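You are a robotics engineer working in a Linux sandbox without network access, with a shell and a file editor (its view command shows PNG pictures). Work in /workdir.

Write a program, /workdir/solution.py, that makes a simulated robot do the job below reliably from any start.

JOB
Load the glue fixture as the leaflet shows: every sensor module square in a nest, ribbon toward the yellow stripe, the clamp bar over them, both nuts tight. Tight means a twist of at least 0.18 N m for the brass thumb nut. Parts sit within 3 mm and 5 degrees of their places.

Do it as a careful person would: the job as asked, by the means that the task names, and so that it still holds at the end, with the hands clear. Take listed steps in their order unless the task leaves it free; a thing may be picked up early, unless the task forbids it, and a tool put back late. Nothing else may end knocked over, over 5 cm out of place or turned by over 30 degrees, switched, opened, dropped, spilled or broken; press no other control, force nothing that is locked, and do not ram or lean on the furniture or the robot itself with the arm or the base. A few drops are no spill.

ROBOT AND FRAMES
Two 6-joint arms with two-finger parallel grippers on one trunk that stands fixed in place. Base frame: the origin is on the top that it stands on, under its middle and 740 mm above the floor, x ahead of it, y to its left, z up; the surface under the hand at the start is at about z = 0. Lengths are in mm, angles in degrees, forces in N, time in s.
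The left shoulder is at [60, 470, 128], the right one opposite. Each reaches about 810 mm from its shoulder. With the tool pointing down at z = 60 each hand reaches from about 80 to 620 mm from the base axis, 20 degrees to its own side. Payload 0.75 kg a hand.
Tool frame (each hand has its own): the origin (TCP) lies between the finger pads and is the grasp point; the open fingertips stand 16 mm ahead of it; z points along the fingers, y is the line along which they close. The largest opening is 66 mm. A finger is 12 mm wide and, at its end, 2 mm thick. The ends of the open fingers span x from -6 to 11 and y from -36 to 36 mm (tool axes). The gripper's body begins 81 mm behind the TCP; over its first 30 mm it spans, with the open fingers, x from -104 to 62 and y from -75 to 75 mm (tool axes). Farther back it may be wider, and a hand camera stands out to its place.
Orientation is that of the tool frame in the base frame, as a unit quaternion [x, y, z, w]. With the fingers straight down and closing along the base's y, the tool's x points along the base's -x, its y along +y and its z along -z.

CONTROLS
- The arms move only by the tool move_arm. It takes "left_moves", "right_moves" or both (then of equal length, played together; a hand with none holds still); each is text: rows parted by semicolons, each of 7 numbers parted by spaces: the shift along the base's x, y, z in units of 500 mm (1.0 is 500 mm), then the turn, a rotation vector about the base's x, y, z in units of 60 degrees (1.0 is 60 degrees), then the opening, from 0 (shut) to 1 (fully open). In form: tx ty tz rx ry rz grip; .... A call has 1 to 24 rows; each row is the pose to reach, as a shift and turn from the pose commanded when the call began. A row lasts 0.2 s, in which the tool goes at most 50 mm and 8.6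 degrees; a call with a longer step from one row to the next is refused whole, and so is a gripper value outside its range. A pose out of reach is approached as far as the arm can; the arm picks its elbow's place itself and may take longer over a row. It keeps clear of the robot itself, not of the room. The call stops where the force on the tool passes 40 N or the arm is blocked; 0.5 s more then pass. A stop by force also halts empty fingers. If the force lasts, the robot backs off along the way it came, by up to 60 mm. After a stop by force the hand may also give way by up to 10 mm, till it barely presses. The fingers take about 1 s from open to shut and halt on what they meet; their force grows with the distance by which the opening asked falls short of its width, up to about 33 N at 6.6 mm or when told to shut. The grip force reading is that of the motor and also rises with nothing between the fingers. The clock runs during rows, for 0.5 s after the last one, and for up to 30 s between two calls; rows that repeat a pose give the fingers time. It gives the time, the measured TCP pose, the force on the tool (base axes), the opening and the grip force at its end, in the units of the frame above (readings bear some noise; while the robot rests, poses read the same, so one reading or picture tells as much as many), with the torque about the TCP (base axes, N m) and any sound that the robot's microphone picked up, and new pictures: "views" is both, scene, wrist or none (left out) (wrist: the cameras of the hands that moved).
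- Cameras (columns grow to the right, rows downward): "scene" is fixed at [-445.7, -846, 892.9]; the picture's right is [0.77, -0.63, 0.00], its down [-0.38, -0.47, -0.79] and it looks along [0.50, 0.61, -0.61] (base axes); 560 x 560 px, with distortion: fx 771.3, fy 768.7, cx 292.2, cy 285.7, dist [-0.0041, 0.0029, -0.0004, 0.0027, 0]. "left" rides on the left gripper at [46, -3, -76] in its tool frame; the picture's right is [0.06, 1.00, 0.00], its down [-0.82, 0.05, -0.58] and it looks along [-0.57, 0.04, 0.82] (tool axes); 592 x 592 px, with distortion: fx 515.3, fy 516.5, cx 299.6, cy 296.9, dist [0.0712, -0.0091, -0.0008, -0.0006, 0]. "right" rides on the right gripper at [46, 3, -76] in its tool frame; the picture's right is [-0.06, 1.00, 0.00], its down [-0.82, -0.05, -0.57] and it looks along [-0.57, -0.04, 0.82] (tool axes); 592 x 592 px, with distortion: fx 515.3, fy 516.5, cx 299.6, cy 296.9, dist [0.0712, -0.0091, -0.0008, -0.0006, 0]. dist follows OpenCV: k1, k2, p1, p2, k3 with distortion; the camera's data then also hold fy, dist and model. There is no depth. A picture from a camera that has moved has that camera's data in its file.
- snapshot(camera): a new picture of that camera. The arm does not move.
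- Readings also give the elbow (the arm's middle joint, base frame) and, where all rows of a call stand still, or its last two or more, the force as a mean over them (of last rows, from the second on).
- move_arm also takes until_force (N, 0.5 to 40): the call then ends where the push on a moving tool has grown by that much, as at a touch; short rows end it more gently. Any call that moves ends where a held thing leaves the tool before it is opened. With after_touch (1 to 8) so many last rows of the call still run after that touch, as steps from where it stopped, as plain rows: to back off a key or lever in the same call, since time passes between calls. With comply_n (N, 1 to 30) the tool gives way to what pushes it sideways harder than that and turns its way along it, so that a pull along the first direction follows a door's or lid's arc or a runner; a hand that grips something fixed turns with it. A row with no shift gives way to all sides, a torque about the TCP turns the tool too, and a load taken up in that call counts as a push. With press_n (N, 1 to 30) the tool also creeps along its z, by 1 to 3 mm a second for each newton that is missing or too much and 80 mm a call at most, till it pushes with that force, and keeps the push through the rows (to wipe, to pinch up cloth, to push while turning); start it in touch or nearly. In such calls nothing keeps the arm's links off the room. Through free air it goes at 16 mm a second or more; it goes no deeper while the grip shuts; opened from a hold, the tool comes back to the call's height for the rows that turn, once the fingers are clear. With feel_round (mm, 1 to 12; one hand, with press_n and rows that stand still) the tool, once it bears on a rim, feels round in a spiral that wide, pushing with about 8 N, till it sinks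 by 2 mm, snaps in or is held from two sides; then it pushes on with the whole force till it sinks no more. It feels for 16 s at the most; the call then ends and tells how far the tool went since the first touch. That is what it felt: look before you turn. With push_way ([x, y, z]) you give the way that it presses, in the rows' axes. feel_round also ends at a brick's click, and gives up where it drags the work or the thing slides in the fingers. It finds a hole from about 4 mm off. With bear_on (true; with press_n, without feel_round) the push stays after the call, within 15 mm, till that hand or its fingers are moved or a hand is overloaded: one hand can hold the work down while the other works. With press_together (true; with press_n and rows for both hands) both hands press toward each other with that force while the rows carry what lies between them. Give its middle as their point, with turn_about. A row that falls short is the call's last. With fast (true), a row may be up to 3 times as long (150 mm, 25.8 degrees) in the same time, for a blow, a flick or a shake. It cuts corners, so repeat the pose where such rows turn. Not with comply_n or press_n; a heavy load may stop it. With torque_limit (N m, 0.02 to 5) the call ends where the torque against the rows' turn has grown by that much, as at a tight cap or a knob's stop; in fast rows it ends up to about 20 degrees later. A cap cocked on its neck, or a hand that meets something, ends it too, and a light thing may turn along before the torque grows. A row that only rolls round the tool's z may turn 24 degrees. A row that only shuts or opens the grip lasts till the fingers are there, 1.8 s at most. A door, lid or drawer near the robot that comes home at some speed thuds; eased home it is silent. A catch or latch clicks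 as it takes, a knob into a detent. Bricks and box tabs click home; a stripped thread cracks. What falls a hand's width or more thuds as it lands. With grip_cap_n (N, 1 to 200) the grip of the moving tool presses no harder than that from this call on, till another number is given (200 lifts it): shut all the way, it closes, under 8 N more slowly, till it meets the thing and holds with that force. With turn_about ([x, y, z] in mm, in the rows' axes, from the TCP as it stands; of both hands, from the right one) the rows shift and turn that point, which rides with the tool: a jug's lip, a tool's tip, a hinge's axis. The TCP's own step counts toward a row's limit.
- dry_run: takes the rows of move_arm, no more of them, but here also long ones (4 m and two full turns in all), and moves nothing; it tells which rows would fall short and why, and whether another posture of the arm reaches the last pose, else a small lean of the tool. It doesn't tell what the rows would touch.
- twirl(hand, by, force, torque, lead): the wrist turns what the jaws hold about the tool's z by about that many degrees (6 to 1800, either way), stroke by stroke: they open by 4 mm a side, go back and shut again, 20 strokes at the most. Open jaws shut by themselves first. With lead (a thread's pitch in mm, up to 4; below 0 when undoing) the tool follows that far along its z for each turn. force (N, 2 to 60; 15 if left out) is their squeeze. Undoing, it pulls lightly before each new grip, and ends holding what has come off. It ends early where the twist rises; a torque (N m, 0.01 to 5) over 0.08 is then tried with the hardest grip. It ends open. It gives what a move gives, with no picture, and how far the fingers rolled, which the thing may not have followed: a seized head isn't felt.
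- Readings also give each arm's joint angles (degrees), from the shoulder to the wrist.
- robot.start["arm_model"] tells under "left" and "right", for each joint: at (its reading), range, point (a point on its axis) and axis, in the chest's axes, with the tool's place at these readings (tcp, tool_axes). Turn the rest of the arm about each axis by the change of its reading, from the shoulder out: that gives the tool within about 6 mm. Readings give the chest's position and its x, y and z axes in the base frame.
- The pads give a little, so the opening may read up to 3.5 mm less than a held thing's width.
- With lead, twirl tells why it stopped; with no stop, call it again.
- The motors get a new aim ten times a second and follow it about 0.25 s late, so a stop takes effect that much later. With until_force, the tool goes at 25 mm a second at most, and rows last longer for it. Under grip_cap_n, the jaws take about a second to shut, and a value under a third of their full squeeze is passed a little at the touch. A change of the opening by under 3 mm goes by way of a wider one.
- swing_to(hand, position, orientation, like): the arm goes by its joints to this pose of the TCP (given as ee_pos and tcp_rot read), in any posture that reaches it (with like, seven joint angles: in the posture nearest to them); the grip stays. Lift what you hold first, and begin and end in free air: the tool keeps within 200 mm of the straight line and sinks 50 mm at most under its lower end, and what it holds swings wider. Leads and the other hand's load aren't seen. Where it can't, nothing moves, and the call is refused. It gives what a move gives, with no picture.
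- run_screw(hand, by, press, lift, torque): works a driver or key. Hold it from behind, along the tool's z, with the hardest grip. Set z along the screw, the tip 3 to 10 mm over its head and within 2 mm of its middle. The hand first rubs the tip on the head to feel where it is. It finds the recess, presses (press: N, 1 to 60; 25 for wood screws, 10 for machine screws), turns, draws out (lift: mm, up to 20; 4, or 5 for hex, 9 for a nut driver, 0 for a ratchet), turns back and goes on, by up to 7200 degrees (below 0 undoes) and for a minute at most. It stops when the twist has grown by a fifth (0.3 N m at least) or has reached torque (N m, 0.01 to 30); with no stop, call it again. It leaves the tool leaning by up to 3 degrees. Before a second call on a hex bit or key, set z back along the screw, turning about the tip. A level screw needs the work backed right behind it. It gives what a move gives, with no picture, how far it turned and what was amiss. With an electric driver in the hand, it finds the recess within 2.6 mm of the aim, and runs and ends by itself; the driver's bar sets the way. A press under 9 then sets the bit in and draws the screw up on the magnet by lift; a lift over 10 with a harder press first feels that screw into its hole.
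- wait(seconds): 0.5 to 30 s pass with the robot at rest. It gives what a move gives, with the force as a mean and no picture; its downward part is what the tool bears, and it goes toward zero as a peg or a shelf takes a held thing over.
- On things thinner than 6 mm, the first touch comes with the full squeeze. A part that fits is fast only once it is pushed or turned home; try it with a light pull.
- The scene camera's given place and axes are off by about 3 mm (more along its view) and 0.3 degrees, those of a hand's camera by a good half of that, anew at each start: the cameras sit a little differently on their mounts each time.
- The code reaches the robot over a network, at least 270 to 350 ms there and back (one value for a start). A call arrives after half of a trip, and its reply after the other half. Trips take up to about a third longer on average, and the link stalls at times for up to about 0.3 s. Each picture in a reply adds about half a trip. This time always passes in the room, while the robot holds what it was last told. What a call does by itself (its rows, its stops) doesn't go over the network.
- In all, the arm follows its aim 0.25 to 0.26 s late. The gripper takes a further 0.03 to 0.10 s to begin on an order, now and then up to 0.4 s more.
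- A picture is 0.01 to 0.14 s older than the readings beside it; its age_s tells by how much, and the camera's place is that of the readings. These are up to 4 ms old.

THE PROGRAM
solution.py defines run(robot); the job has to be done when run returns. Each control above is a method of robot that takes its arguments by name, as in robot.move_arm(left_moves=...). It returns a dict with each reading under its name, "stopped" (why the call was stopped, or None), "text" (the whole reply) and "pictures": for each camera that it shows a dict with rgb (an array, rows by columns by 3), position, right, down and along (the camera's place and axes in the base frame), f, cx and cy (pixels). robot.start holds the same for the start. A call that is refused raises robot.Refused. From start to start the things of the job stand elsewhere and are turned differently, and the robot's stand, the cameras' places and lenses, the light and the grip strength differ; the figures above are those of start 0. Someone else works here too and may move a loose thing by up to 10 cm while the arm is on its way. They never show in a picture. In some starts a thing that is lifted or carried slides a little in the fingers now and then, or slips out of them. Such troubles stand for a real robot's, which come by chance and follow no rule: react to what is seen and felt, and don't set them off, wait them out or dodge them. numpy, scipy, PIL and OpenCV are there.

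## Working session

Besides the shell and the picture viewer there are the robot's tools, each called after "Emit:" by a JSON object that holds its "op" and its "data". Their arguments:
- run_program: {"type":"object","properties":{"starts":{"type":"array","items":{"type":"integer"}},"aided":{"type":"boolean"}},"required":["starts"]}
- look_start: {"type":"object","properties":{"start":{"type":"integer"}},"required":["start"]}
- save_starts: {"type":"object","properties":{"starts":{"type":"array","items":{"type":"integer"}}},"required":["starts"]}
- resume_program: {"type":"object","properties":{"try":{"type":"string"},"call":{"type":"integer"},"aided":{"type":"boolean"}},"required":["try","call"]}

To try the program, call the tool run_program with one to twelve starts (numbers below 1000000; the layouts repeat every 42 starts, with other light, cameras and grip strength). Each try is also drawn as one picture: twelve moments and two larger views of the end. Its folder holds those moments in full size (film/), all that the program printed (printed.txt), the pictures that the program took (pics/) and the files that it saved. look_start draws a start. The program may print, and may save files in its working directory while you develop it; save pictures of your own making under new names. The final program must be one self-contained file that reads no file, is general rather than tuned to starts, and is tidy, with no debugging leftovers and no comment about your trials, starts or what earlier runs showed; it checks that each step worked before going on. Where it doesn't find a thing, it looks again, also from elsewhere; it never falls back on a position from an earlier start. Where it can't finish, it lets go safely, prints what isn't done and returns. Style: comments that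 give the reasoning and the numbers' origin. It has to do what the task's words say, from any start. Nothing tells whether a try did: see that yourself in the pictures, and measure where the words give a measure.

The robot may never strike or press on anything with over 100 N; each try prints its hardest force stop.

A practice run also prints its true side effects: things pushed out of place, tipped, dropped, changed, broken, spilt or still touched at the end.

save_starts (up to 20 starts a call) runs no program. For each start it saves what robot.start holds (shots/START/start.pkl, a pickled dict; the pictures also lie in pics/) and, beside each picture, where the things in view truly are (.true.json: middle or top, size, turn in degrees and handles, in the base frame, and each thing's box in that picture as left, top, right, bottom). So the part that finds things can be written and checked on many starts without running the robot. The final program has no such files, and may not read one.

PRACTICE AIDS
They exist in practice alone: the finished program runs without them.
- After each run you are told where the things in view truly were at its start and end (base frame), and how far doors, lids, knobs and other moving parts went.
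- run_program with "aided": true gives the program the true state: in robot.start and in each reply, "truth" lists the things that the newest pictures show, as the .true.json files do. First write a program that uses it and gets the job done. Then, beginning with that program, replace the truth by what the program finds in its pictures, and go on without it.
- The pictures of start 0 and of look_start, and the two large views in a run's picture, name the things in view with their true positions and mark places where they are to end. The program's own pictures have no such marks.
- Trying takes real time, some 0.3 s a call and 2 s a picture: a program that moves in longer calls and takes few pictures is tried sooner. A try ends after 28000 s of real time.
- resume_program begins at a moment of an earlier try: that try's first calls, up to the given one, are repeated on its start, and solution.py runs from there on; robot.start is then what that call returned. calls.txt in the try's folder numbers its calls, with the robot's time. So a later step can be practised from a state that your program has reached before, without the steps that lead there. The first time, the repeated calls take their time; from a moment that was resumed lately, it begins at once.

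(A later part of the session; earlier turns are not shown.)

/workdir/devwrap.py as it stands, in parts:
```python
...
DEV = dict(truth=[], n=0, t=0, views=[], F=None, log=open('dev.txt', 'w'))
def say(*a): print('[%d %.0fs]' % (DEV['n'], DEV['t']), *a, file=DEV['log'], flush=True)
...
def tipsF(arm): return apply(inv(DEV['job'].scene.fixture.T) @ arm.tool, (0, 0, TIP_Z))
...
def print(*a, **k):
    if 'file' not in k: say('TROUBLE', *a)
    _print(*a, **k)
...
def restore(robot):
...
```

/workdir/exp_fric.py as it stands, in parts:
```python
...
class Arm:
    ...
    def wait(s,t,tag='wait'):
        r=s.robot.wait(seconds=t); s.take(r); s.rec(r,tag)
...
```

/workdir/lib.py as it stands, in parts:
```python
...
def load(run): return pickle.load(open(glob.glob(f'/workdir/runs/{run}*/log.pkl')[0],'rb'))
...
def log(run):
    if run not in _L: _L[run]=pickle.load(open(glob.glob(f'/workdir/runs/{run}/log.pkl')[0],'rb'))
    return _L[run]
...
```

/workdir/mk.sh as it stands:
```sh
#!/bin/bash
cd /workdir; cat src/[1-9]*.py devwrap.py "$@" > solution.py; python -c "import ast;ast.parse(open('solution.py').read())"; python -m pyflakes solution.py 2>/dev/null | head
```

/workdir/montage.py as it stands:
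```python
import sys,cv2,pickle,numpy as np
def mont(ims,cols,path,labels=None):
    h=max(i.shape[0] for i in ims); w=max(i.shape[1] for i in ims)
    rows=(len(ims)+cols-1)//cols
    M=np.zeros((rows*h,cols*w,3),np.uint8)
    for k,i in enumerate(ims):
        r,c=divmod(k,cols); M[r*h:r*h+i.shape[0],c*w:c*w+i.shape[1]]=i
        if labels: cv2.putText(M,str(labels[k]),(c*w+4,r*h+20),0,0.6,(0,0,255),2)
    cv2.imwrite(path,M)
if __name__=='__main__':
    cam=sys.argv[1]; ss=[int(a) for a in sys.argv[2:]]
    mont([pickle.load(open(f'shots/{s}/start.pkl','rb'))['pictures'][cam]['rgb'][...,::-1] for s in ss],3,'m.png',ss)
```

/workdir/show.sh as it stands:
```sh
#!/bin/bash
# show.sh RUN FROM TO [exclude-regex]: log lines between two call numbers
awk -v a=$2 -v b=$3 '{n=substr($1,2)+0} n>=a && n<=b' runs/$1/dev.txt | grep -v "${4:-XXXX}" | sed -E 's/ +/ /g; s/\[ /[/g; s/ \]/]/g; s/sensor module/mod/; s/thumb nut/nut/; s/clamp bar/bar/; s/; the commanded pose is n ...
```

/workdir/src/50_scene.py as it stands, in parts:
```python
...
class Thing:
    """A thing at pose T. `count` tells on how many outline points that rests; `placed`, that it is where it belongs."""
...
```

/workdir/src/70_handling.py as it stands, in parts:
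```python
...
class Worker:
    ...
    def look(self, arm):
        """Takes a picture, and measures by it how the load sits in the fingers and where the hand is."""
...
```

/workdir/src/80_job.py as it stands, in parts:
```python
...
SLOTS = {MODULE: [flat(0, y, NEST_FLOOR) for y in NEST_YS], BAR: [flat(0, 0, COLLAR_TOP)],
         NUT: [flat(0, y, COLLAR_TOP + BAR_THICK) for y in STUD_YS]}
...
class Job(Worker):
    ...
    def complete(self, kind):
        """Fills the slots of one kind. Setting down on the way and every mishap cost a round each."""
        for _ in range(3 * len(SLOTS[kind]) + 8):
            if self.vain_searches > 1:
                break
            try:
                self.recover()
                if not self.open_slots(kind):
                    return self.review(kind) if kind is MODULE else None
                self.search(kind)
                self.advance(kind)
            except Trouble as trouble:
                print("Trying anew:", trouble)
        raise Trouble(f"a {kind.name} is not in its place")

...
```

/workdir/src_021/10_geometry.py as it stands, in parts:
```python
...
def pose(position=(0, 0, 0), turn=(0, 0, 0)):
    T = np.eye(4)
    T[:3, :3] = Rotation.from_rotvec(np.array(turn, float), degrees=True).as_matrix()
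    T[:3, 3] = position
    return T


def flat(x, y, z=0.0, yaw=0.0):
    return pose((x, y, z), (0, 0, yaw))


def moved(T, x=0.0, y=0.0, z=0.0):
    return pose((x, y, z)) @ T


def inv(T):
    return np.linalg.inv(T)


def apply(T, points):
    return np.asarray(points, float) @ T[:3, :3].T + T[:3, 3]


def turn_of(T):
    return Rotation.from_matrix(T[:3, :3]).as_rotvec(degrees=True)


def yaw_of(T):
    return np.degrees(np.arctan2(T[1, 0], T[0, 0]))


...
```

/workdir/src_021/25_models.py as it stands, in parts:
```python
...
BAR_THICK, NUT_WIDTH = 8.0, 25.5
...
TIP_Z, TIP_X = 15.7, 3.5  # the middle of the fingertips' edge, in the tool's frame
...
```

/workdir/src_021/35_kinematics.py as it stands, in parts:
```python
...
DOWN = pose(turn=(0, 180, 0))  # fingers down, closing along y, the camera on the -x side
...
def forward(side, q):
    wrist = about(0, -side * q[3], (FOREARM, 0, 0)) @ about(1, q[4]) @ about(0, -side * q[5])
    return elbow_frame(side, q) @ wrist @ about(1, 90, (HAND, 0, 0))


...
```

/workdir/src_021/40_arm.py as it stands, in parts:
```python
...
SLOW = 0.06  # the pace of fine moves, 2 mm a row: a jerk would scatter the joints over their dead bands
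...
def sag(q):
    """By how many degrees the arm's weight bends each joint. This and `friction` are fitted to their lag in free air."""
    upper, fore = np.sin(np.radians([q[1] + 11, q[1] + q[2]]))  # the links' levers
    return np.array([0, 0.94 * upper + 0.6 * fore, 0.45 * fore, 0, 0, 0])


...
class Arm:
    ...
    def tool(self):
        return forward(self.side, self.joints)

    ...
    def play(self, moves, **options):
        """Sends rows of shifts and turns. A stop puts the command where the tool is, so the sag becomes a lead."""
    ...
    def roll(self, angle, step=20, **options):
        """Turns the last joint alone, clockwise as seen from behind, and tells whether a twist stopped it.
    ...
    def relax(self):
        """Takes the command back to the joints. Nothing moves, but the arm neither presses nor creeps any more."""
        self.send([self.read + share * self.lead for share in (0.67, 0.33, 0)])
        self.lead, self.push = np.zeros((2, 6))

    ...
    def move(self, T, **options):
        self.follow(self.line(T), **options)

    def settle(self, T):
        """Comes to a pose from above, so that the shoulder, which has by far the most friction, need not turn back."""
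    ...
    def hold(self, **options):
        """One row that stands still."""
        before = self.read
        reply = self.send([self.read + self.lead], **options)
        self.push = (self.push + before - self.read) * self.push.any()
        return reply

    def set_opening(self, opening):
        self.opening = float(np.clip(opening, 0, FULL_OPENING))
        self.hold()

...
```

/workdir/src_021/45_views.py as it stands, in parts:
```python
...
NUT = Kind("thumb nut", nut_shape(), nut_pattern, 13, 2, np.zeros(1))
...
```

```bash
cd /workdir && grep -E "PICK.*nut|SCREW|THREAD|SEATED.*nut|TROUBLE|roll|ASIDE|SEARCH|FETCH" runs/022_start16/dev.txt | sed -E 's/^[0-9]+://; s/ +/ /g; s/\[ /[/g; s/ lag.*//; s/Trying anew: //' | cut -c1-135 | head -12;  grep -E "PICK.*bar|TROUBLE|bar [01]\.|SEARCH|FETCH" runs/022_start10/dev.txt | sed -E 's/^[0-9]+://; s/ +/ /g; s/\[ /[/g; s/ lag.*//; s/Trying anew: //' | cut -c1-150 | head -26
```

```text
[246 615s] PICK right thumb nut [294. -269.3 -1.9 -0.7 -0.1 -0. ] lean 0 width 25.5
[261 647s] SCREW [-0. 118. 36. -0. 0. -180.]
[288 710s] TROUBLE the right arm was stopped (stopped in row 10 (right hand): the held thing left the tool; the commanded pose is now t
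[291 714s] SEARCH [array([183.3, 19. , 43.1])]
[293 719s] FETCH thumb nut [210.8 27.5 19.9 -7.1 -3.3 0. ]
[293 719s] TROUBLE no hand can get at the thumb nut
[293 719s] FETCH thumb nut [210.8 27.5 19.9 -7.1 -3.3 0. ]
[293 719s] TROUBLE no hand can get at the thumb nut
[293 719s] FETCH thumb nut [210.8 27.5 19.9 -7.1 -3.3 0. ]
[293 719s] TROUBLE no hand can get at the thumb nut
[293 719s] FETCH thumb nut [210.8 27.5 19.9 -7.1 -3.3 0. ]
[293 719s] TROUBLE no hand can get at the thumb nut
[115 309s] TROUBLE there is no room to grip the sensor module that way
[194 468s] PICK right clamp bar [313.6 -403.1 4.5 -0.2 -0.2 -1.1] lean 0 width 45.8
[196 473s] clamp bar 0.87/502 moved [-3.7 1.6 -4.1 0.5 -0.7 -0. ] at [47.4 -352.7 0.4 0.2 -1. -1.5] true [47. -353. 0.] yaw -1 tilt 0
[196 473s] clamp bar 0.87/502 moved [0. 0. -0. 0. -0.1 0. ] at [47.5 -352.7 0.4 0.2 -1.1 -1.5] true [47. -353. 0.] yaw -1 tilt 0
[198 477s] clamp bar 0.90/661 moved [-0.5 -0.1 0.3 0.2 -0.6 -0.1] at [46.9 -352.8 0.6 0.2 -0.6 -1.6] true [47. -353. 0.] yaw -1 tilt 0
[198 477s] clamp bar 0.90/662 moved [0. -0. -0. 0. -0. -0.] at [46.9 -352.8 0.6 0.2 -0.7 -1.6] true [47. -353. 0.] yaw -1 tilt 0
[208 495s] clamp bar 0.79/628 moved [-0. -0.3 0.1 0.3 -0.4 0.3] at [44.4 -353.6 11.4 0.1 0.3 -1.2] true [44. -354. 11.] yaw -1 tilt 1
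[210 500s] TROUBLE the right arm was stopped (stopped in row 10 (right hand): the held thing left the tool; the commanded pose is now the measured one
[212 503s] SEARCH [array([332.3, -181.3, 65.6])]
[214 507s] clamp bar 0.66/273 moved [-1.1 -3.7 4.4 1.1 2.2 -0.8] at [69.2 -149.7 4.4 1.1 2.2 -1.2] true [69. -150. 6.] yaw -1 tilt 16
[214 507s] clamp bar 0.73/298 moved [-0.3 -0. 0.7 -0.1 2.6 -0. ] at [68.9 -149.7 5.1 1.1 4.7 -1.2] true [69. -150. 6.] yaw -1 tilt 16
[214 507s] PICK right clamp bar [330.3 -198.3 5.1 1.1 4.7 -0.8] lean 0 width 45.8
[217 520s] clamp bar 0.78/442 moved [-0.9 -0.1 0.7 -0.7 9.1 -0.6] at [68.1 -149.8 6. 0.4 13.8 -1.7] true [69. -150. 6.] yaw -1 tilt 16
[217 520s] clamp bar 0.79/446 moved [-0.2 0.2 0.6 0.2 1.2 0. ] at [68. -149.7 6.6 0.6 15. -1.7] true [69. -150. 6.] yaw -1 tilt 16
[217 520s] clamp bar 0.77/434 moved [-2.9 3.6 5.5 -0.1 12.8 1.7] at [68.1 -150. 5.5 0.3 12.8 -1.7] true [69. -150. 6.] yaw -1 tilt 16
[217 520s] clamp bar 0.79/445 moved [-0.3 0.3 1. 0.3 2.1 0. ] at [68. -149.7 6.5 0.6 14.9 -1.7] true [69. -150. 6.] yaw -1 tilt 16
[217 520s] TROUBLE the clamp bar is not where it was
[217 520s] SEARCH [array([330.3, -198.3, 5.1])]
[220 532s] clamp bar 0.71/361 moved [-1.5 -2.8 4.9 0.9 3.7 -0.9] at [68.8 -149.8 4.9 0.9 3.7 -1.3] true [69. -150. 6.] yaw -1 tilt 16
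[220 532s] clamp bar 0.72/366 moved [-0.4 0. 0.8 -0.2 3. -0.1] at [68.5 -149.8 5.7 0.7 6.7 -1.3] true [69. -150. 6.] yaw -1 tilt 16
[220 532s] PICK right clamp bar [329.5 -198.6 5.7 0.7 6.7 -0.9] lean 12 width 45.8
[223 544s] clamp bar 0.77/481 moved [0. 0. 0.9 -0.4 7.6 -0.4] at [68.6 -149.8 6.6 0.4 14.3 -1.7] true [69. -150. 6.] yaw -1 tilt 16
[223 544s] clamp bar 0.77/483 moved [-0.1 0.1 0.4 0.1 0.9 0. ] at [68.6 -149.7 7. 0.6 15.2 -1.7] true [69. -150. 6.] yaw -1 tilt 16
[223 544s] clamp bar 0.75/474 moved [-2.8 0.7 5.9 -0.2 12.9 1.7] at [68.7 -149.9 5.9 0.2 12.9 -1.7] true [69. -150. 6.] yaw -1 tilt 16
[223 544s] clamp bar 0.77/483 moved [-0.3 0.2 1. 0.3 2.2 0. ] at [68.6 -149.7 7. 0.6 15.1 -1.7] true [69. -150. 6.] yaw -1 tilt 16
[223 544s] TROUBLE the clamp bar is not where it was
```

```bash
cd /workdir && cat > t28.py <<'E'
from lib import *
import sys
L=log(sys.argv[1])
for n,h,rows,t,j,p,st,F in L['calls']:
    if int(sys.argv[2])<=n<=int(sys.argv[3]): print(n,h,len(rows),t,(rows[-1,:6]*np.repeat((500,60),3)).round(1),np.array(p),np.array(F),bool(st))
E
python t28.py 022_start17 395 408; ./show.sh 022_start17 376 404 "nudge from|fixture|slow|settled" | head -24; ./show.sh 022_start17 217 230 "nudge from|fixture|slow|settled"; python t28.py 022_start17 220 226
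```

```text
395 left 3 899.6 [ 1.  -2.4  5.1 -0.6 -0.5 -0.1] [263.2 171.   51.8] [-1.1 -1.8  9.8] False
396 left 6 901.6 [-0.2  2.1 -0.   0.5  0.1  0.5] [263.2 171.   51.7] [ 1.8 -7.6  7. ] False
397 left 5 903.5 [-0.4  1.6 -0.   0.5  0.1  0. ] [263.2 171.   51.8] [ 2.2 -8.   2.2] False
398 left 5 905.4 [-0.4  1.6 -0.   0.5  0.1  0. ] [263.2 171.   51.8] [ 2.2 -9.  -0.9] False
399 left 5 907.2 [-0.4  1.6 -0.   0.4  0.1  0. ] [263.1 171.2  51.9] [  3.2 -11.3  -3.2] False
400 left 1 908.3 [ 0.  0.  0. -0.  0. -0.] [263.  171.4  51.9] [  3.4 -11.1  -1.6] False
401 left 5 917.3 [  0.1   2.1 -12.2   0.1  -0.4   0.3] [262.7 171.4  51.1] [-2.8 -3.9 27.3] False
402 left 4 919.4 [ 1.2  0.9 -6.2  0.1 -0.1 -0.2] [262.7 171.3  51. ] [ 1.6 -1.1  2.9] True
403 left 1 920.4 [ 0.  0.  0.  0.  0. -0.] [262.7 171.3  51. ] [ 0.3 -1.6  1.9] False
404 left 5 922.1 [ 2.8 -4.4 41.  -1.7 -1.   0.2] [262.6 171.4  51.1] [-0.6  0.  -0.6] True
405 left 1 923.2 [0. 0. 0. 0. 0. 0.] [262.6 171.4  51.1] [ 0.3 -0.1 -0.6] False
406 left 5 925.0 [ 3.1 -4.2 40.8 -1.7 -1.1  0.3] [262.6 171.4  51.1] [ 1.2 -1.4  1.7] True
407 left 1 926.0 [ 0.  0.  0. -0. -0.  0.] [262.6 171.4  51. ] [ 0.8 -2.   2. ] False
408 left 5 927.7 [ 2.9 -4.3 40.8 -1.7 -1.1  0.2] [262.6 171.5  51. ] [ 0.9 -2.4  1.8] True
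[376 855s] nut 1.10/125 moved [0.8 -0. -0.7 -0.4 1.3 0.] at [-141. -47.9 11.4 -0.1 1.3 -30.6] true [-142. -47. 11.5] yaw -92 tilt 0
[376 855s] fixture 0.97/118 [3. -1.1 -2. -0.4 -0.5 -0.4]
[376 855s] SCREW [0. 118. 36. 0. 0. -60.]
[379 862s] nut 1.01/127 moved [-0.2 -0.1 0.5 -0.4 0.2 0.] at [1.3 118.1 68. -0.4 0.1 -59.9] true [1. 119. 66.5] yaw -122 tilt 1
[379 862s] fixture 0.91/221 [0.7 0.1 1.6 -0.1 -0.4 0.2]
[379 862s] off_slot [1. 30.6] rel [0.7 0.8 30.6 -0.4 0.1 -0.] tips [-3.1 0.1 2.7]
[381 866s] nut 0.95/127 moved [0.1 -0. 0. -0.1 -0.2 -0.] at [-0.6 117.2 57.4 -0.4 -0.2 -60.2] true [-1. 119. 56.5] yaw -122 tilt 1
[381 866s] fixture 0.96/241 [0.2 0.2 -0.3 0.1 -0.2 0.1]
[381 866s] off_slot [1.1 21.5] rel [0.5 -1. 21.5 -0.2 -0.3 -0.2] tips [-3.2 0.1 2.7]
[382 870s] slow [0.1 1.5 -4.5 0.3 0.3 -0.]
[383 871s] slow [-0.1 1.9 -3.3 0.7 0.5 0.1]
[384 873s] slow [-0.7 0.7 1.9 0.1 0. 0.1]
[385 875s] slow [-0. 1.1 4.7 0. 0. 0.3]
[385 875s] nudge from [-0. 1.1 0.7 0. 0. 0.3]
[390 884s] settled [0.9 0.1 0.2 -0.5 -0. -0.1]
[391 885s] nut 0.30/127 moved [0.5 -0.1 -1.3 -1.1 -0.2 -0.] at [-0.7 117.6 45. -0.6 0.7 -60.] true [0. 118. 41.5] yaw 2 tilt 0
[391 885s] nut 1.10/127 moved [0.6 -0.4 11.2 -0.6 0.6 0.] at [-0.9 117.2 57.4 0.3 1.2 -60.] true [-1. 118. 56.5] yaw -122 tilt 0
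[391 885s] fixture 0.94/237 [-0.1 0.4 -0.3 0.1 0.1 -0.]
[391 885s] off_slot [1.3 21.6] rel [0.4 -1.2 21.6 -0.3 1. 0.1] tips [-3.7 0.6 -8.5]
[392 895s] slow [0.6 1.1 -5.1 0.2 0.2 -0.1]
[393 896s] slow [0.3 1.5 -2.8 0.4 0.4 0.2]
[394 898s] slow [-0.7 0. 0.1 0.1 0.1 0.1]
[394 898s] nudge from [-0.3 1.6 -0.2 0.5 0.5 0.3]
[399 907s] settled [-0.1 1.3 -0.1 -0. 0.7 0.2]
[219 544s] settled [0.1 1. 0.2 -0.1 0. -0.3]
[220 545s] opening 0 -> 24.7
[222 548s] nut 1.41/129 moved [0.4 0.8 0.8 -0.4 0.1 0.] at [147.7 -52.1 11. -0.9 0.5 0.2] true [148. -54. 9.5] yaw 142 tilt 0
[222 548s] SET DOWN [120. -0. -0. 0. 0. 59.4]
[224 552s] move_arm stopped: stopped in row 1 (right hand): the held thing left the tool
[224 552s] TROUBLE Trying anew: the right arm was stopped (stopped in row 1 (right hand): the held thing left the tool)
[226 554s] opening 12 -> 12.0
[226 554s] SEARCH [array([403.5, -10.2, 69.8])]
[229 564s] fixture 1.00/168 [0.5 2.8 4.5 -0.2 0. 0.]
[229 564s] nut 1.00/52 moved [1.6 -3.4 -3.5 -0.1 0. -0.] at [150.9 -59.4 -3.5 -0.1 0. 0.5] true [150. -58. 0.5] yaw 130 tilt 0
[229 564s] nut 1.00/52 moved [0.4 -0.7 -1.1 -0.3 -0.1 -0.] at [151.3 -60. -4.5 -0.3 -0.1 0.5] true [150. -58. 0.5] yaw 130 tilt 0
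[229 564s] PICK right nut [408.7 -16.1 -4.5 -0.3 -0.1 0.] lean -12 width 25.5
220 right 1 545.0 [ 0.  0.  0.  0.  0. -0.] [405.1  -5.3  18.7] [-4.5 -6.  -0.5] False
221 right 5 546.9 [ 0.5  0.6 22.8  0.6 -0.4 -0.3] [404.3  -6.4  26.3] [ 1.1  1.5 -4.6] False
222 right 1 548.0 [ 0.  0.  0.  0.  0. -0.] [404.6  -6.4  26.9] [ 2.1  1.5 -5. ] False
223 right 5 551.0 [-1.  -2.3 52.4 -0.1 -0.1 -0.2] [405.   -5.1  80.3] [ 1.   2.  -3.6] False
224 right 12 552.1 [-286.7    7.3  -11.8   -1.2   -0.3   60.2] [405.   -5.   82.7] [-1.8 -2.7 -0.4] True
225 right 1 553.2 [ 0.  0.  0.  0.  0. -0.] [405.1  -5.   82.7] [-2.  -3.   0.1] False
226 right 1 554.5 [ 0.  0.  0.  0.  0. -0.] [404.5  -5.4  83.7] [-6.2 -8.6 -1. ] False
```

```bash
cd /workdir && cat res.py; sed -n 381,385p runs/022_start7/calls.txt; cat > mkres.py <<'E'
"""mkres.py RUN N: resume state built from the last view at or before call N (for a moment right after a stop or a relax)"""
import sys,pickle,glob,base64
import numpy as np
L=pickle.load(open(f'/workdir/runs/{sys.argv[1]}/log.pkl','rb')); N=int(sys.argv[2])
st=L['states'][max(k for k in L['states'] if k<=N)]
v=[v for v in L['views'] if v['n']<=N][-1]
for a,h in zip(st['arms'],('left','right')):
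    w=[v for v in L['views'] if v['n']<=N and v['hand']==h][-1]
    a['offsets']=w['offsets']; a['load']=None
    c=[c for c in L['calls'] if c[0]<=N and c[1]==h][-1]; a['opening']=c[2][-1,6]*66
st['things']=[(n,T,100,p) for n,T,p in v['things']]; st['n']=N
open('/workdir/resume_state.py','w').write('import base64\nRESUME=pickle.loads(base64.b64decode(%r))\n'%base64.b64encode(pickle.dumps(st)))
E
python mkres.py 022_start7 383
cat > probe.py <<'E'
def nut_yaw(arm):
    arm.hold(views='wrist')
    F = DEV['job'].scene.fixture.T
    c = [t for t in DEV['truth'] if t['name'] == 'brass thumb nut' and t['centre'][2] > 30]
    return c[0]['yaw'] if c else None
def still(arm):
    r = arm.play([np.zeros(6)] * 4)
    return np.array(r[arm.name + '_moment']) @ arm.tool[:3, 2]
def dev_main(robot):
    job = restore(robot); arm = job.arms[0]
    arm.facing, arm.lead, arm.push = forward(arm.side, arm.read), sag(arm.read), np.zeros(6)
    slot = SLOTS[NUT][0]; nut = Thing(NUT, job.scene.fixture.T @ slot); job.scene.things.append(nut)
    def centre():
        arm.relax(); arm.set_opening(NUT_WIDTH + 12)
        job.look(arm)
        x, y, z = (job.scene.fixture.T @ slot)[:3, 3]
        arm.settle(flat(x, y, z + 5 + TIP_Z, yaw_of(arm.tool @ DOWN)) @ DOWN)
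        arm.set_opening(0)
    def rep(tag): say('P', tag, 'twist %.1f' % arm.twist, 'M %.2f' % still(arm), 'yaw', nut_yaw(arm), 'w', arm.width, tipsF(arm), 'g', DEV['r']['left_grasp_force'])
    rep('first')
    centre(); rep('gripped')
    arm.roll(-40, 5); rep('undone')
    centre(); rep('gripped')
    arm.roll(16, 4); rep('fwd')
    for k in range(32):
        arm.roll(2, 2); rep('step')
E
./mk.sh resume_state.py probe.py
```

```text
import sys,pickle,base64,glob
D=pickle.load(open(glob.glob(f'/workdir/runs/{sys.argv[1]}/log.pkl')[0],'rb'))
if len(sys.argv)<3: print(list(D['states'])); sys.exit()
open('/workdir/resume_state.py','w').write('\nimport base64\nRESUME = pickle.loads(base64.b64decode(%r))\n'%base64.b64encode(pickle.dumps(D['states'][int(sys.argv[2])])))
381 925.2 s move_arm
382 926.7 s move_arm
383 930.4 s move_arm
384 931.9 s move_arm
385 933.2 s move_arm
```

Emit:
{"op": "resume_program", "data": {"try": "022_start7", "call": 383, "aided": true}}

```text
start 7: the program ran to its end; ended at 1112 s after 129 calls; force stops 0; side effects: gf nut is still touched; picture: runs/023_start7/film.png
truly, at the start (base frame, mm): sensor module middle [379.0, 374.0, 14.0], turned 126.0 degrees; sensor module middle [103.0, 150.0, 14.0], turned -99.0 degrees; sensor module middle [343.0, 71.0, 14.0], turned 164.0 degrees; sensor module middle [262.0, 24.0, 33.0], turned -81.0 degrees; clamp bar middle [297.0, -258.0, 4.0], turned 81.0 degrees; brass thumb nut middle [136.0, -114.0, 8.0], turned -10.0 degrees; brass thumb nut middle [355.0, -52.0, 8.0], turned 9.0 degrees; leaflet middle [546.0, -61.0, 133.0], turned -97.0 degrees; blue carrier tray middle [260.0, 335.0, 4.0], turned -90.0 degrees
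truly, at the end (base frame, mm): sensor module middle [260.0, 125.0, 30.0], turned 0.0 degrees; sensor module middle [259.0, 76.0, 30.0], turned 0.0 degrees; sensor module middle [260.0, 24.0, 30.0], turned 0.0 degrees; sensor module middle [261.0, -25.0, 30.0], turned 0.0 degrees; clamp bar middle [260.0, 49.0, 32.0], turned -90.0 degrees; brass thumb nut middle [136.0, -114.0, 8.0], turned -10.0 degrees; brass thumb nut middle [260.0, 168.0, 43.0], turned 138.0 degrees; blue carrier tray middle [260.0, 335.0, 4.0], turned -90.0 degrees; leaflet middle [546.0, -61.0, 133.0], turned -97.0 degrees
```

```bash
cd /workdir; grep " P " runs/023_start7/dev.txt | sed -E 's/ +/ /g; s/\[ /[/g; s/^\[[0-9]+ [0-9]+s\] P //'; cat runs/023_start7/printed.txt
```

```text
first twist -73.6 M 0.03 yaw 155.0 w 24.2 [-1.1 118.4 40.5] g 20.9
gripped twist -74.0 M 0.03 yaw 155.0 w 24.2 [0.4 118.8 45. ] g 20.9
undone twist -114.8 M -0.02 yaw -165.0 w 24.2 [0.1 119.1 45.1] g 20.8
gripped twist -113.6 M -0.04 yaw -165.0 w 24.3 [-0.6 118. 41.8] g 21.0
fwd twist -97.8 M -0.06 yaw 179.0 w 24.3 [-0.8 118.1 41.7] g 21.5
step twist -96.0 M -0.05 yaw 177.0 w 24.3 [-0.7 118.1 41.7] g 20.6
step twist -93.3 M -0.04 yaw 175.0 w 24.3 [-0.7 118.1 41.7] g 20.6
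step twist -91.6 M -0.07 yaw 173.0 w 24.3 [-0.8 118.1 41.7] g 21.4
step twist -89.6 M -0.08 yaw 171.0 w 24.3 [-0.8 118.2 41.7] g 21.2
step twist -88.0 M -0.07 yaw 169.0 w 24.3 [-0.8 118.2 41.7] g 20.3
step twist -86.0 M -0.08 yaw 167.0 w 24.3 [-0.8 118.1 41.7] g 20.6
step twist -84.0 M -0.08 yaw 165.0 w 24.3 [-0.8 118.1 41.7] g 21.5
step twist -82.1 M -0.06 yaw 163.0 w 24.3 [-0.8 118.2 41.7] g 20.6
step twist -79.8 M -0.13 yaw 162.0 w 24.3 [-0.9 118.1 41.8] g 21.1
step twist -77.8 M -0.08 yaw 160.0 w 24.3 [-0.9 118.2 41.8] g 20.9
step twist -75.8 M -0.10 yaw 157.0 w 24.3 [-0.9 118.2 41.8] g 20.9
step twist -74.1 M -0.13 yaw 156.0 w 24.3 [-0.8 118.2 41.7] g 21.0
step twist -71.9 M -0.13 yaw 154.0 w 24.3 [-0.9 118.2 41.8] g 20.8
step twist -69.9 M -0.15 yaw 152.0 w 24.3 [-0.9 118.2 41.7] g 20.6
step twist -68.0 M -0.10 yaw 150.0 w 24.3 [-0.9 118.3 41.7] g 20.9
step twist -66.1 M -0.17 yaw 149.0 w 24.3 [-0.9 118.3 41.7] g 21.6
step twist -64.2 M -0.17 yaw 148.0 w 24.3 [-1. 118.2 41.8] g 20.6
step twist -62.2 M -0.13 yaw 147.0 w 24.3 [-1. 118.2 41.8] g 21.1
step twist -60.4 M -0.14 yaw 146.0 w 24.3 [-1.1 118.2 41.8] g 21.0
step twist -58.3 M -0.15 yaw 144.0 w 24.6 [-1.3 118.2 41.8] g 20.8
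step twist -56.0 M -0.14 yaw 143.0 w 24.6 [-1.6 118.5 41.8] g 20.9
step twist -54.2 M -0.19 yaw 142.0 w 24.4 [-1.8 118.5 41.9] g 21.1
step twist -52.0 M -0.19 yaw 142.0 w 24.5 [-2.1 118.5 41.9] g 21.0
step twist -50.2 M -0.18 yaw 141.0 w 24.5 [-2.3 118.6 41.8] g 20.7
step twist -47.9 M -0.17 yaw 140.0 w 24.9 [-2.6 118.7 41.8] g 21.7
step twist -45.6 M -0.18 yaw 140.0 w 24.9 [-2.7 118.7 42. ] g 20.9
step twist -43.8 M -0.20 yaw 139.0 w 24.9 [-3. 118.9 42.1] g 20.8
step twist -40.8 M -0.09 yaw 139.0 w 24.5 [-3.6 119.4 41.8] g 20.8
step twist -39.6 M -0.18 yaw 139.0 w 24.6 [-3.8 119.6 41.8] g 21.2
step twist -37.7 M -0.16 yaw 139.0 w 24.5 [-4.1 119.9 41.8] g 20.9
step twist -35.5 M -0.17 yaw 138.0 w 24.0 [-4.5 120.2 41.9] g 21.0
step twist -33.3 M -0.15 yaw 138.0 w 24.0 [-4.9 120.5 41.9] g 21.0
```

```bash
cd /workdir && cat > probe.py <<'E'
def nut_yaw(arm):
    arm.hold(views='wrist')
    c = [t for t in DEV['truth'] if t['name'] == 'brass thumb nut' and t['centre'][2] > 30]
    return c[0]['yaw'] if c else None
def still(arm):
    r = arm.play([np.zeros(6)] * 6)
    return np.array(r[arm.name + '_moment']) @ arm.tool[:3, 2]
def dev_main(robot):
    job = restore(robot); arm = job.arms[0]
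    arm.facing, arm.lead, arm.push = forward(arm.side, arm.read), sag(arm.read), np.zeros(6)
    slot = SLOTS[NUT][0]; nut = Thing(NUT, job.scene.fixture.T @ slot); job.scene.things.append(nut)
    def centre(h, x0):
        arm.relax(); arm.set_opening(NUT_WIDTH + 12)
        if arm.twist > 60: arm.roll(-150 - arm.twist)
        job.look(arm)
        x, y, z = (job.scene.fixture.T @ slot)[:3, 3]
        T = flat(x, y, z + h + TIP_Z, yaw_of(arm.tool @ DOWN)) @ DOWN @ pose((-x0, 0, 0))
        arm.settle(T)
        if abs(arm.tool[2, 3] - T[2, 3]) > 1.2: arm.settle(T)
        arm.set_opening(0)
    def rep(tag): say('P', tag, 'twist %.1f' % arm.twist, 'M %.2f' % still(arm), 'yaw', nut_yaw(arm), 'w', arm.width, tipsF(arm), 'g', DEV['r']['left_grasp_force'])
    arm.relax(); arm.set_opening(NUT_WIDTH + 12)
    for k in range(2):
        arm.roll(6, 2); rep('air cw')
    for k in range(2):
        arm.roll(-6, 2); rep('air ccw')
    for h, x0, step in ((9, 0, 2), (5, 0, 2), (5, 0, 15), (5, 3, 2), (2, 0, 2), (2, 3, 2), (2, -2, 2), (2, 1.5, 15), (9, 3, 2), (12, 3, 2)):
        centre(h, x0); arm.roll(-20, 4); rep('   undone')
        centre(h, x0); rep('h %s x %s step %s' % (h, x0, step))
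        for k in range(3):
            arm.roll(15, step); rep('      ')
E
./mk.sh resume_state.py probe.py
```

```text
(no output)
```

Emit:
{"op": "resume_program", "data": {"try": "022_start7", "call": 383, "aided": true}}

```text
start 7: the program ran to its end; ended at 1501 s after 327 calls; force stops 0; side effects: gf nut is still touched; picture: runs/024_start7/film.png
truly, at the start (base frame, mm): sensor module middle [379.0, 374.0, 14.0], turned 126.0 degrees; sensor module middle [103.0, 150.0, 14.0], turned -99.0 degrees; sensor module middle [343.0, 71.0, 14.0], turned 164.0 degrees; sensor module middle [262.0, 24.0, 33.0], turned -81.0 degrees; clamp bar middle [297.0, -258.0, 4.0], turned 81.0 degrees; brass thumb nut middle [136.0, -114.0, 8.0], turned -10.0 degrees; brass thumb nut middle [355.0, -52.0, 8.0], turned 9.0 degrees; leaflet middle [546.0, -61.0, 133.0], turned -97.0 degrees; blue carrier tray middle [260.0, 335.0, 4.0], turned -90.0 degrees
truly, at the end (base frame, mm): sensor module middle [260.0, 125.0, 30.0], turned 0.0 degrees; sensor module middle [259.0, 76.0, 30.0], turned 0.0 degrees; sensor module middle [260.0, 24.0, 30.0], turned 0.0 degrees; sensor module middle [261.0, -25.0, 30.0], turned 0.0 degrees; clamp bar middle [260.0, 49.0, 32.0], turned -90.0 degrees; brass thumb nut middle [136.0, -114.0, 8.0], turned -10.0 degrees; brass thumb nut middle [260.0, 168.0, 43.0], turned 139.0 degrees; blue carrier tray middle [260.0, 335.0, 4.0], turned -90.0 degrees; leaflet middle [546.0, -61.0, 133.0], turned -97.0 degrees
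```

```bash
cd /workdir; grep " P " runs/024_start7/dev.txt | sed -E 's/ +/ /g; s/\[ /[/g; s/^\[[0-9]+ [0-9]+s\] P //; s/ g [0-9.]+$//'; cat runs/024_start7/printed.txt
```

```text
air cw twist -68.0 M 0.03 yaw 155.0 w 37.3 [-0.8 117.2 42.2]
air cw twist -62.2 M -0.04 yaw 155.0 w 37.3 [-0.3 116.9 43. ]
air ccw twist -68.2 M -0.01 yaw 155.0 w 37.3 [0.3 116.3 44. ]
air ccw twist -74.1 M -0.03 yaw 155.0 w 37.3 [1. 116. 44.9]
undone twist -94.5 M -0.01 yaw 175.0 w 24.4 [0.2 118.8 44.8]
h 9 x 0 step 2 twist -94.8 M -0.03 yaw 174.0 w 24.4 [0.3 118.9 45.9]
twist -80.1 M -0.05 yaw 160.0 w 24.4 [0.2 118.8 45.8]
twist -66.1 M -0.13 yaw 147.0 w 24.4 [0. 118.5 45.8]
twist -50.6 M -0.13 yaw 143.0 w 24.8 [-2.2 118.7 45.7]
undone twist -67.0 M 0.08 yaw 145.0 w 24.3 [-0.6 117.9 40.7]
h 5 x 0 step 2 twist -68.5 M -0.00 yaw 145.0 w 24.5 [-0.5 117.9 40.9]
twist -55.5 M -0.17 yaw 143.0 w 24.6 [-1.3 117.6 41.2]
twist -39.5 M -0.11 yaw 142.0 w 24.4 [-4.4 119.1 41.1]
twist -25.6 M -0.28 yaw 139.0 w 23.5 [-6. 120.9 41.1]
undone twist -42.5 M 0.05 yaw 150.0 w 24.6 [-0.1 118.3 41.7]
h 5 x 0 step 15 twist -43.7 M 0.04 yaw 150.0 w 24.5 [-0. 118.3 42.1]
twist -30.7 M -0.20 yaw 144.0 w 24.4 [0.1 118.2 42.2]
twist -15.4 M -0.18 yaw 140.0 w 25.0 [-1.9 119.3 42. ]
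twist 0.7 M -0.10 yaw 140.0 w 24.1 [-2.7 121.7 42.2]
undone twist -18.3 M 0.12 yaw 156.0 w 24.7 [2.6 115.9 40.7]
h 5 x 3 step 2 twist -19.8 M 0.00 yaw 157.0 w 24.4 [2. 116.4 40.1]
twist -6.3 M -0.14 yaw 148.0 w 24.6 [2.1 115.5 40.1]
twist 8.9 M -0.15 yaw 143.0 w 25.1 [1.3 115.6 40.1]
twist 24.8 M -0.06 yaw 143.0 w 24.4 [0.6 115.4 40.3]
undone twist 5.9 M 0.01 yaw 163.0 w 24.5 [-0.3 118.2 38.6]
h 2 x 0 step 2 twist 5.5 M -0.06 yaw 163.0 w 24.2 [0. 117.6 38.8]
twist 19.3 M -0.12 yaw 152.0 w 24.3 [-0.3 117.9 38.8]
twist 33.2 M -0.21 yaw 142.0 w 24.5 [-0.3 118.5 38.9]
twist 48.9 M -0.08 yaw 141.0 w 24.3 [0.5 121.6 38.9]
undone twist 31.4 M 0.04 yaw 141.0 w 24.4 [-0.2 114.6 37.5]
h 2 x 3 step 2 twist 31.2 M -0.00 yaw 141.0 w 24.5 [-0.3 114.8 37.7]
twist 45.1 M -0.12 yaw 141.0 w 25.0 [-1.1 115.5 37.9]
twist 59.9 M -0.14 yaw 140.0 w 24.5 [-2.2 115.1 38. ]
twist 74.7 M -0.15 yaw 140.0 w 25.1 [-3.6 114.7 38.2]
undone twist -167.0 M 0.12 yaw 145.0 w 24.2 [1.1 114.2 38.5]
h 2 x -2 step 2 twist -169.2 M 0.02 yaw 145.0 w 25.0 [0.5 115.9 37.9]
twist -155.2 M -0.13 yaw 144.0 w 24.0 [0.6 113.1 38.2]
twist -140.3 M -0.17 yaw 139.0 w 23.6 [-1. 112.5 38.3]
twist -125.6 M -0.18 yaw 138.0 w 22.2 [-3.3 110.1 38.3]
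undone twist -143.6 M -0.04 yaw 138.0 w 24.2 [-0.5 119.5 37.7]
h 2 x 1.5 step 15 twist -143.9 M -0.10 yaw 138.0 w 24.5 [-0.6 119. 38.7]
twist -129.7 M -0.10 yaw 138.0 w 25.0 [-0.6 118.3 38.5]
twist -114.6 M -0.11 yaw 138.0 w 24.5 [-0.9 117.3 38.6]
twist -99.1 M -0.10 yaw 138.0 w 24.1 [-3.2 115.7 38.6]
undone twist -116.8 M 0.09 yaw 138.0 w 24.5 [0.5 120.3 45.9]
h 9 x 3 step 2 twist -117.5 M 0.02 yaw 138.0 w 24.5 [0.4 119.7 45.3]
twist -104.2 M -0.14 yaw 138.0 w 24.9 [1.2 120.3 45.3]
twist -88.2 M -0.04 yaw 138.0 w 24.7 [2.2 120.3 45.7]
twist -73.3 M -0.14 yaw 137.0 w 25.1 [2.6 119.4 45.8]
undone twist -90.9 M 0.23 yaw 138.0 w 24.5 [5. 122.4 48.5]
h 12 x 3 step 2 twist -93.6 M 0.02 yaw 139.0 w 24.4 [1.9 120.1 49. ]
twist -79.8 M -0.10 yaw 139.0 w 24.8 [2.7 119.9 49. ]
twist -63.5 M 0.03 yaw 139.0 w 24.6 [2.3 118.9 49.5]
twist -49.2 M -0.07 yaw 139.0 w 24.9 [1.8 118. 49.6]
```

```bash
cd /workdir && cat > solution.py <<'E'
def run(robot):
    z = "0 0 0 0 0 0 0"
    robot.move_arm(left_moves=z, right_moves=z)
    r = robot.wait(seconds=1)
    print(r['left_grasp_force'], r['right_grasp_force'], r['left_width'], r['right_width'])
E
```

```text
(no output)
```

Emit:
{"op": "run_program", "data": {"starts": [0,7,1,9,3,17,22,30], "aided": true}}

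```text
start 0: the program ran to its end; ended at 4 s after 2 calls; force stops 0; side effects: none; picture: runs/025_start0/film.png
truly, at the start (base frame, mm): sensor module middle [411.0, 350.0, 14.0], turned 154.0 degrees; sensor module middle [387.0, 274.0, 14.0], turned 154.0 degrees; sensor module middle [372.0, 141.0, 14.0], turned 147.0 degrees; sensor module middle [262.0, 24.0, 33.0], turned -81.0 degrees; clamp bar middle [139.0, -277.0, 4.0], turned -52.0 degrees; brass thumb nut middle [399.0, -199.0, 8.0], turned -47.0 degrees; brass thumb nut middle [369.0, -101.0, 8.0], turned 11.0 degrees; blue carrier tray middle [260.0, 335.0, 4.0], turned -90.0 degrees; leaflet middle [580.0, 61.0, 133.0], turned -88.0 degrees
truly, at the end (base frame, mm): sensor module middle [411.0, 350.0, 14.0], turned 154.0 degrees; sensor module middle [387.0, 274.0, 14.0], turned 154.0 degrees; sensor module middle [372.0, 141.0, 14.0], turned 147.0 degrees; sensor module middle [262.0, 24.0, 33.0], turned -81.0 degrees; clamp bar middle [139.0, -277.0, 4.0], turned -52.0 degrees; brass thumb nut middle [399.0, -199.0, 8.0], turned -47.0 degrees; brass thumb nut middle [369.0, -101.0, 8.0], turned 11.0 degrees; blue carrier tray middle [260.0, 335.0, 4.0], turned -90.0 degrees; leaflet middle [580.0, 61.0, 133.0], turned -88.0 degrees
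25.8 25.0 0.2 0.0

start 7: the program ran to its end; ended at 4 s after 2 calls; force stops 0; side effects: none; picture: runs/025_start7/film.png
truly, at the start (base frame, mm): sensor module middle [379.0, 374.0, 14.0], turned 126.0 degrees; sensor module middle [103.0, 150.0, 14.0], turned -99.0 degrees; sensor module middle [343.0, 71.0, 14.0], turned 164.0 degrees; sensor module middle [262.0, 24.0, 33.0], turned -81.0 degrees; clamp bar middle [297.0, -258.0, 4.0], turned 81.0 degrees; brass thumb nut middle [136.0, -114.0, 8.0], turned -10.0 degrees; brass thumb nut middle [355.0, -52.0, 8.0], turned 9.0 degrees; leaflet middle [546.0, -61.0, 133.0], turned -97.0 degrees; blue carrier tray middle [260.0, 335.0, 4.0], turned -90.0 degrees
truly, at the end (base frame, mm): sensor module middle [379.0, 374.0, 14.0], turned 126.0 degrees; sensor module middle [103.0, 150.0, 14.0], turned -99.0 degrees; sensor module middle [343.0, 71.0, 14.0], turned 164.0 degrees; sensor module middle [262.0, 24.0, 33.0], turned -81.0 degrees; clamp bar middle [297.0, -258.0, 4.0], turned 81.0 degrees; brass thumb nut middle [136.0, -114.0, 8.0], turned -10.0 degrees; brass thumb nut middle [355.0, -52.0, 8.0], turned 9.0 degrees; leaflet middle [546.0, -61.0, 133.0], turned -97.0 degrees; blue carrier tray middle [260.0, 335.0, 4.0], turned -90.0 degrees
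14.7 15.4 0.0 0.0

start 1: the program ran to its end; ended at 4 s after 2 calls; force stops 0; side effects: none; picture: runs/025_start1/film.png
truly, at the start (base frame, mm): sensor module middle [408.0, 351.0, 14.0], turned -130.0 degrees; sensor module middle [174.0, 166.0, 14.0], turned -152.0 degrees; sensor module middle [85.0, 283.0, 14.0], turned -159.0 degrees; sensor module middle [260.0, 6.0, 33.0], turned -82.0 degrees; clamp bar middle [322.0, -333.0, 4.0], turned -122.0 degrees; brass thumb nut middle [153.0, -69.0, 8.0], turned 136.0 degrees; brass thumb nut middle [352.0, -17.0, 8.0], turned -31.0 degrees; leaflet middle [532.0, 80.0, 133.0], turned -92.0 degrees; blue carrier tray middle [260.0, 335.0, 4.0], turned -90.0 degrees
truly, at the end (base frame, mm): sensor module middle [408.0, 351.0, 14.0], turned -130.0 degrees; sensor module middle [174.0, 166.0, 14.0], turned -152.0 degrees; sensor module middle [85.0, 283.0, 14.0], turned -159.0 degrees; sensor module middle [260.0, 6.0, 33.0], turned -82.0 degrees; clamp bar middle [322.0, -333.0, 4.0], turned -122.0 degrees; brass thumb nut middle [153.0, -69.0, 8.0], turned 136.0 degrees; brass thumb nut middle [352.0, -17.0, 8.0], turned -31.0 degrees; leaflet middle [532.0, 80.0, 133.0], turned -92.0 degrees; blue carrier tray middle [260.0, 335.0, 4.0], turned -90.0 degrees
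17.7 16.9 0.0 0.0

start 9: the program ran to its end; ended at 4 s after 2 calls; force stops 0; side effects: none; picture: runs/025_start9/film.png
truly, at the start (base frame, mm): sensor module middle [90.0, 61.0, 14.0], turned 62.0 degrees; sensor module middle [305.0, 5.0, 14.0], turned 71.0 degrees; sensor module middle [292.0, -152.0, 14.0], turned 47.0 degrees; sensor module middle [210.0, -99.0, 33.0], turned -82.0 degrees; clamp bar middle [284.0, -415.0, 4.0], turned -86.0 degrees; brass thumb nut middle [218.0, -393.0, 8.0], turned 174.0 degrees; brass thumb nut middle [87.0, -187.0, 8.0], turned 112.0 degrees; blue carrier tray middle [210.0, 185.0, 4.0], turned -90.0 degrees
truly, at the end (base frame, mm): sensor module middle [90.0, 61.0, 14.0], turned 62.0 degrees; sensor module middle [305.0, 5.0, 14.0], turned 71.0 degrees; sensor module middle [292.0, -152.0, 14.0], turned 47.0 degrees; sensor module middle [210.0, -99.0, 33.0], turned -82.0 degrees; clamp bar middle [284.0, -415.0, 4.0], turned -86.0 degrees; brass thumb nut middle [218.0, -393.0, 8.0], turned 174.0 degrees; brass thumb nut middle [87.0, -187.0, 8.0], turned 112.0 degrees; blue carrier tray middle [210.0, 185.0, 4.0], turned -90.0 degrees
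20.3 20.7 0.0 0.0

start 3: the program ran to its end; ended at 4 s after 2 calls; force stops 0; side effects: none; picture: runs/025_start3/film.png
truly, at the start (base frame, mm): sensor module middle [70.0, 246.0, 14.0], turned -90.0 degrees; sensor module middle [304.0, 150.0, 14.0], turned 56.0 degrees; sensor module middle [326.0, 24.0, 14.0], turned 54.0 degrees; sensor module middle [210.0, 83.0, 32.0], turned -80.0 degrees; clamp bar middle [229.0, -323.0, 4.0], turned 108.0 degrees; brass thumb nut middle [372.0, -163.0, 8.0], turned 0.0 degrees; brass thumb nut middle [118.0, -96.0, 8.0], turned -93.0 degrees; leaflet middle [495.0, 200.0, 133.0], turned -97.0 degrees; blue carrier tray middle [210.0, 385.0, 4.0], turned -90.0 degrees
truly, at the end (base frame, mm): sensor module middle [70.0, 246.0, 14.0], turned -90.0 degrees; sensor module middle [304.0, 150.0, 14.0], turned 56.0 degrees; sensor module middle [326.0, 24.0, 14.0], turned 54.0 degrees; sensor module middle [210.0, 83.0, 32.0], turned -80.0 degrees; clamp bar middle [229.0, -323.0, 4.0], turned 108.0 degrees; brass thumb nut middle [372.0, -163.0, 8.0], turned 0.0 degrees; brass thumb nut middle [118.0, -96.0, 8.0], turned -93.0 degrees; leaflet middle [495.0, 200.0, 133.0], turned -97.0 degrees; blue carrier tray middle [210.0, 385.0, 4.0], turned -90.0 degrees
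26.2 25.8 0.2 0.1

start 17: the program ran to its end; ended at 4 s after 2 calls; force stops 0; side effects: none; picture: runs/025_start17/film.png
truly, at the start (base frame, mm): sensor module middle [135.0, 121.0, 14.0], turned -130.0 degrees; sensor module middle [142.0, 195.0, 14.0], turned 170.0 degrees; sensor module middle [361.0, 298.0, 14.0], turned -91.0 degrees; sensor module middle [262.0, 24.0, 33.0], turned -81.0 degrees; clamp bar middle [327.0, -221.0, 4.0], turned 66.0 degrees; brass thumb nut middle [408.0, -3.0, 8.0], turned 143.0 degrees; brass thumb nut middle [116.0, -317.0, 8.0], turned -61.0 degrees; blue carrier tray middle [260.0, 335.0, 4.0], turned -90.0 degrees; leaflet middle [573.0, -1.0, 133.0], turned -80.0 degrees
truly, at the end (base frame, mm): sensor module middle [135.0, 121.0, 14.0], turned -130.0 degrees; sensor module middle [142.0, 195.0, 14.0], turned 170.0 degrees; sensor module middle [361.0, 298.0, 14.0], turned -91.0 degrees; sensor module middle [262.0, 24.0, 33.0], turned -81.0 degrees; clamp bar middle [327.0, -221.0, 4.0], turned 66.0 degrees; brass thumb nut middle [408.0, -3.0, 8.0], turned 143.0 degrees; brass thumb nut middle [116.0, -317.0, 8.0], turned -61.0 degrees; blue carrier tray middle [260.0, 335.0, 4.0], turned -90.0 degrees; leaflet middle [573.0, -1.0, 133.0], turned -80.0 degrees
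16.2 15.3 0.0 0.2

start 22: the program ran to its end; ended at 4 s after 2 calls; force stops 0; side effects: none; picture: runs/025_start22/film.png
truly, at the start (base frame, mm): sensor module middle [-3.0, 345.0, 14.0], turned -110.0 degrees; sensor module middle [73.0, 51.0, 14.0], turned -123.0 degrees; sensor module middle [304.0, 53.0, 14.0], turned 43.0 degrees; sensor module middle [210.0, -15.0, 33.0], turned -86.0 degrees; clamp bar middle [139.0, -212.0, 4.0], turned 24.0 degrees; brass thumb nut middle [329.0, -16.0, 8.0], turned 126.0 degrees; brass thumb nut middle [363.0, -312.0, 8.0], turned -108.0 degrees; leaflet middle [523.0, 52.0, 133.0], turned -100.0 degrees; blue carrier tray middle [210.0, 285.0, 4.0], turned -90.0 degrees
truly, at the end (base frame, mm): sensor module middle [-3.0, 345.0, 14.0], turned -110.0 degrees; sensor module middle [73.0, 51.0, 14.0], turned -123.0 degrees; sensor module middle [304.0, 53.0, 14.0], turned 43.0 degrees; sensor module middle [210.0, -15.0, 33.0], turned -86.0 degrees; clamp bar middle [139.0, -212.0, 4.0], turned 24.0 degrees; brass thumb nut middle [329.0, -16.0, 8.0], turned 126.0 degrees; brass thumb nut middle [363.0, -312.0, 8.0], turned -108.0 degrees; leaflet middle [523.0, 52.0, 133.0], turned -100.0 degrees; blue carrier tray middle [210.0, 285.0, 4.0], turned -90.0 degrees
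16.7 18.1 0.3 0.0

start 30: the program ran to its end; ended at 4 s after 2 calls; force stops 0; side effects: none; picture: runs/025_start30/film.png
truly, at the start (base frame, mm): sensor module middle [327.0, 210.0, 14.0], turned -57.0 degrees; sensor module middle [389.0, -14.0, 14.0], turned 68.0 degrees; sensor module middle [327.0, -215.0, 14.0], turned -106.0 degrees; sensor module middle [260.0, -84.0, 33.0], turned -80.0 degrees; clamp bar middle [163.0, -355.0, 4.0], turned -174.0 degrees; brass thumb nut middle [338.0, -8.0, 8.0], turned 147.0 degrees; leaflet middle [563.0, -79.0, 133.0], turned -88.0 degrees; blue carrier tray middle [379.0, 268.0, 4.0], turned -77.0 degrees
truly, at the end (base frame, mm): sensor module middle [327.0, 210.0, 14.0], turned -57.0 degrees; sensor module middle [389.0, -14.0, 14.0], turned 68.0 degrees; sensor module middle [327.0, -215.0, 14.0], turned -106.0 degrees; sensor module middle [260.0, -84.0, 33.0], turned -80.0 degrees; clamp bar middle [163.0, -355.0, 4.0], turned -174.0 degrees; brass thumb nut middle [338.0, -8.0, 8.0], turned 147.0 degrees; leaflet middle [563.0, -79.0, 133.0], turned -88.0 degrees; blue carrier tray middle [379.0, 268.0, 4.0], turned -77.0 degrees
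22.0 20.5 0.0 0.0
```

```bash
cd /workdir && cat > probe_head.py <<'E'
def nut_yaw(arm):
    arm.hold(views='wrist')
    c = [t for t in DEV['truth'] if t['name'] == 'brass thumb nut' and t['centre'][2] > 30]
    return c[0]['yaw'] if c else None
def still(arm, n=10):
    r = arm.play([np.zeros(6)] * n); R = forward(arm.side, arm.read)[:3, :3]
    return np.array(r[arm.name + '_moment']) @ R[:, 2], np.array(r[arm.name + '_wrist_force']) @ R
def setup(robot):
    global job, arm, slot, nut
    job = restore(robot); arm = job.arms[0]
    arm.facing, arm.lead, arm.push = forward(arm.side, arm.read), sag(arm.read), np.zeros(6)
    slot = SLOTS[NUT][0]; nut = Thing(NUT, job.scene.fixture.T @ slot); job.scene.things.append(nut)
def centre(h=4, x0=0, y0=0, shut=True):
    arm.relax(); arm.set_opening(NUT_WIDTH + 12)
    job.look(arm)
    x, y, z = (job.scene.fixture.T @ slot)[:3, 3]
    T = flat(x, y, z + h + TIP_Z, yaw_of(arm.tool @ DOWN)) @ DOWN @ pose((-x0, -y0, 0))
    arm.settle(T)
    if abs(arm.tool[2, 3] - T[2, 3]) > 1.2: arm.settle(T)
    if shut: arm.set_opening(0)
def rep(tag, pic=True):
    M, F = still(arm)
    rel = apply(inv(arm.tool) @ job.scene.fixture.T, (0, 118, 46))
    say('P', tag, 'tw %.1f' % arm.twist, 'M %.3f' % M, 'lag %.2f' % turn_of(inv(forward(arm.side, arm.read)) @ arm.facing)[2], 'yaw', pic and nut_yaw(arm), 'w', arm.width, 'nut', rel, 'F', F)
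E
cat > probe.py <<'E'
def dev_main(robot):
    setup(robot)
    arm.relax(); arm.set_opening(NUT_WIDTH + 12)
    for k in range(2):
        arm.roll(6, 2); rep('air cw', 0)
    for k in range(2):
        arm.roll(-6, 2); rep('air ccw', 0)
    centre(); arm.roll(-45, 5); rep('undone')
    centre()
    for k in range(3):
        arm.roll(6, 2); rep('cw')
    for k in range(18):
        arm.roll(3, 1); rep('cw')
    centre(2); rep('pull')
    for k in range(8):
        arm.move(moved(arm.aim, z=2), touching=True, pace=SLOW); rep('pull', 0)
    centre(); rep('side')
    for k in range(8):
        arm.move(arm.aim @ pose((0, 3, 0)), touching=True, pace=SLOW); rep('side', 0)
    arm.relax()
E
./mk.sh resume_state.py probe_head.py probe.py
```

```text
(no output)
```

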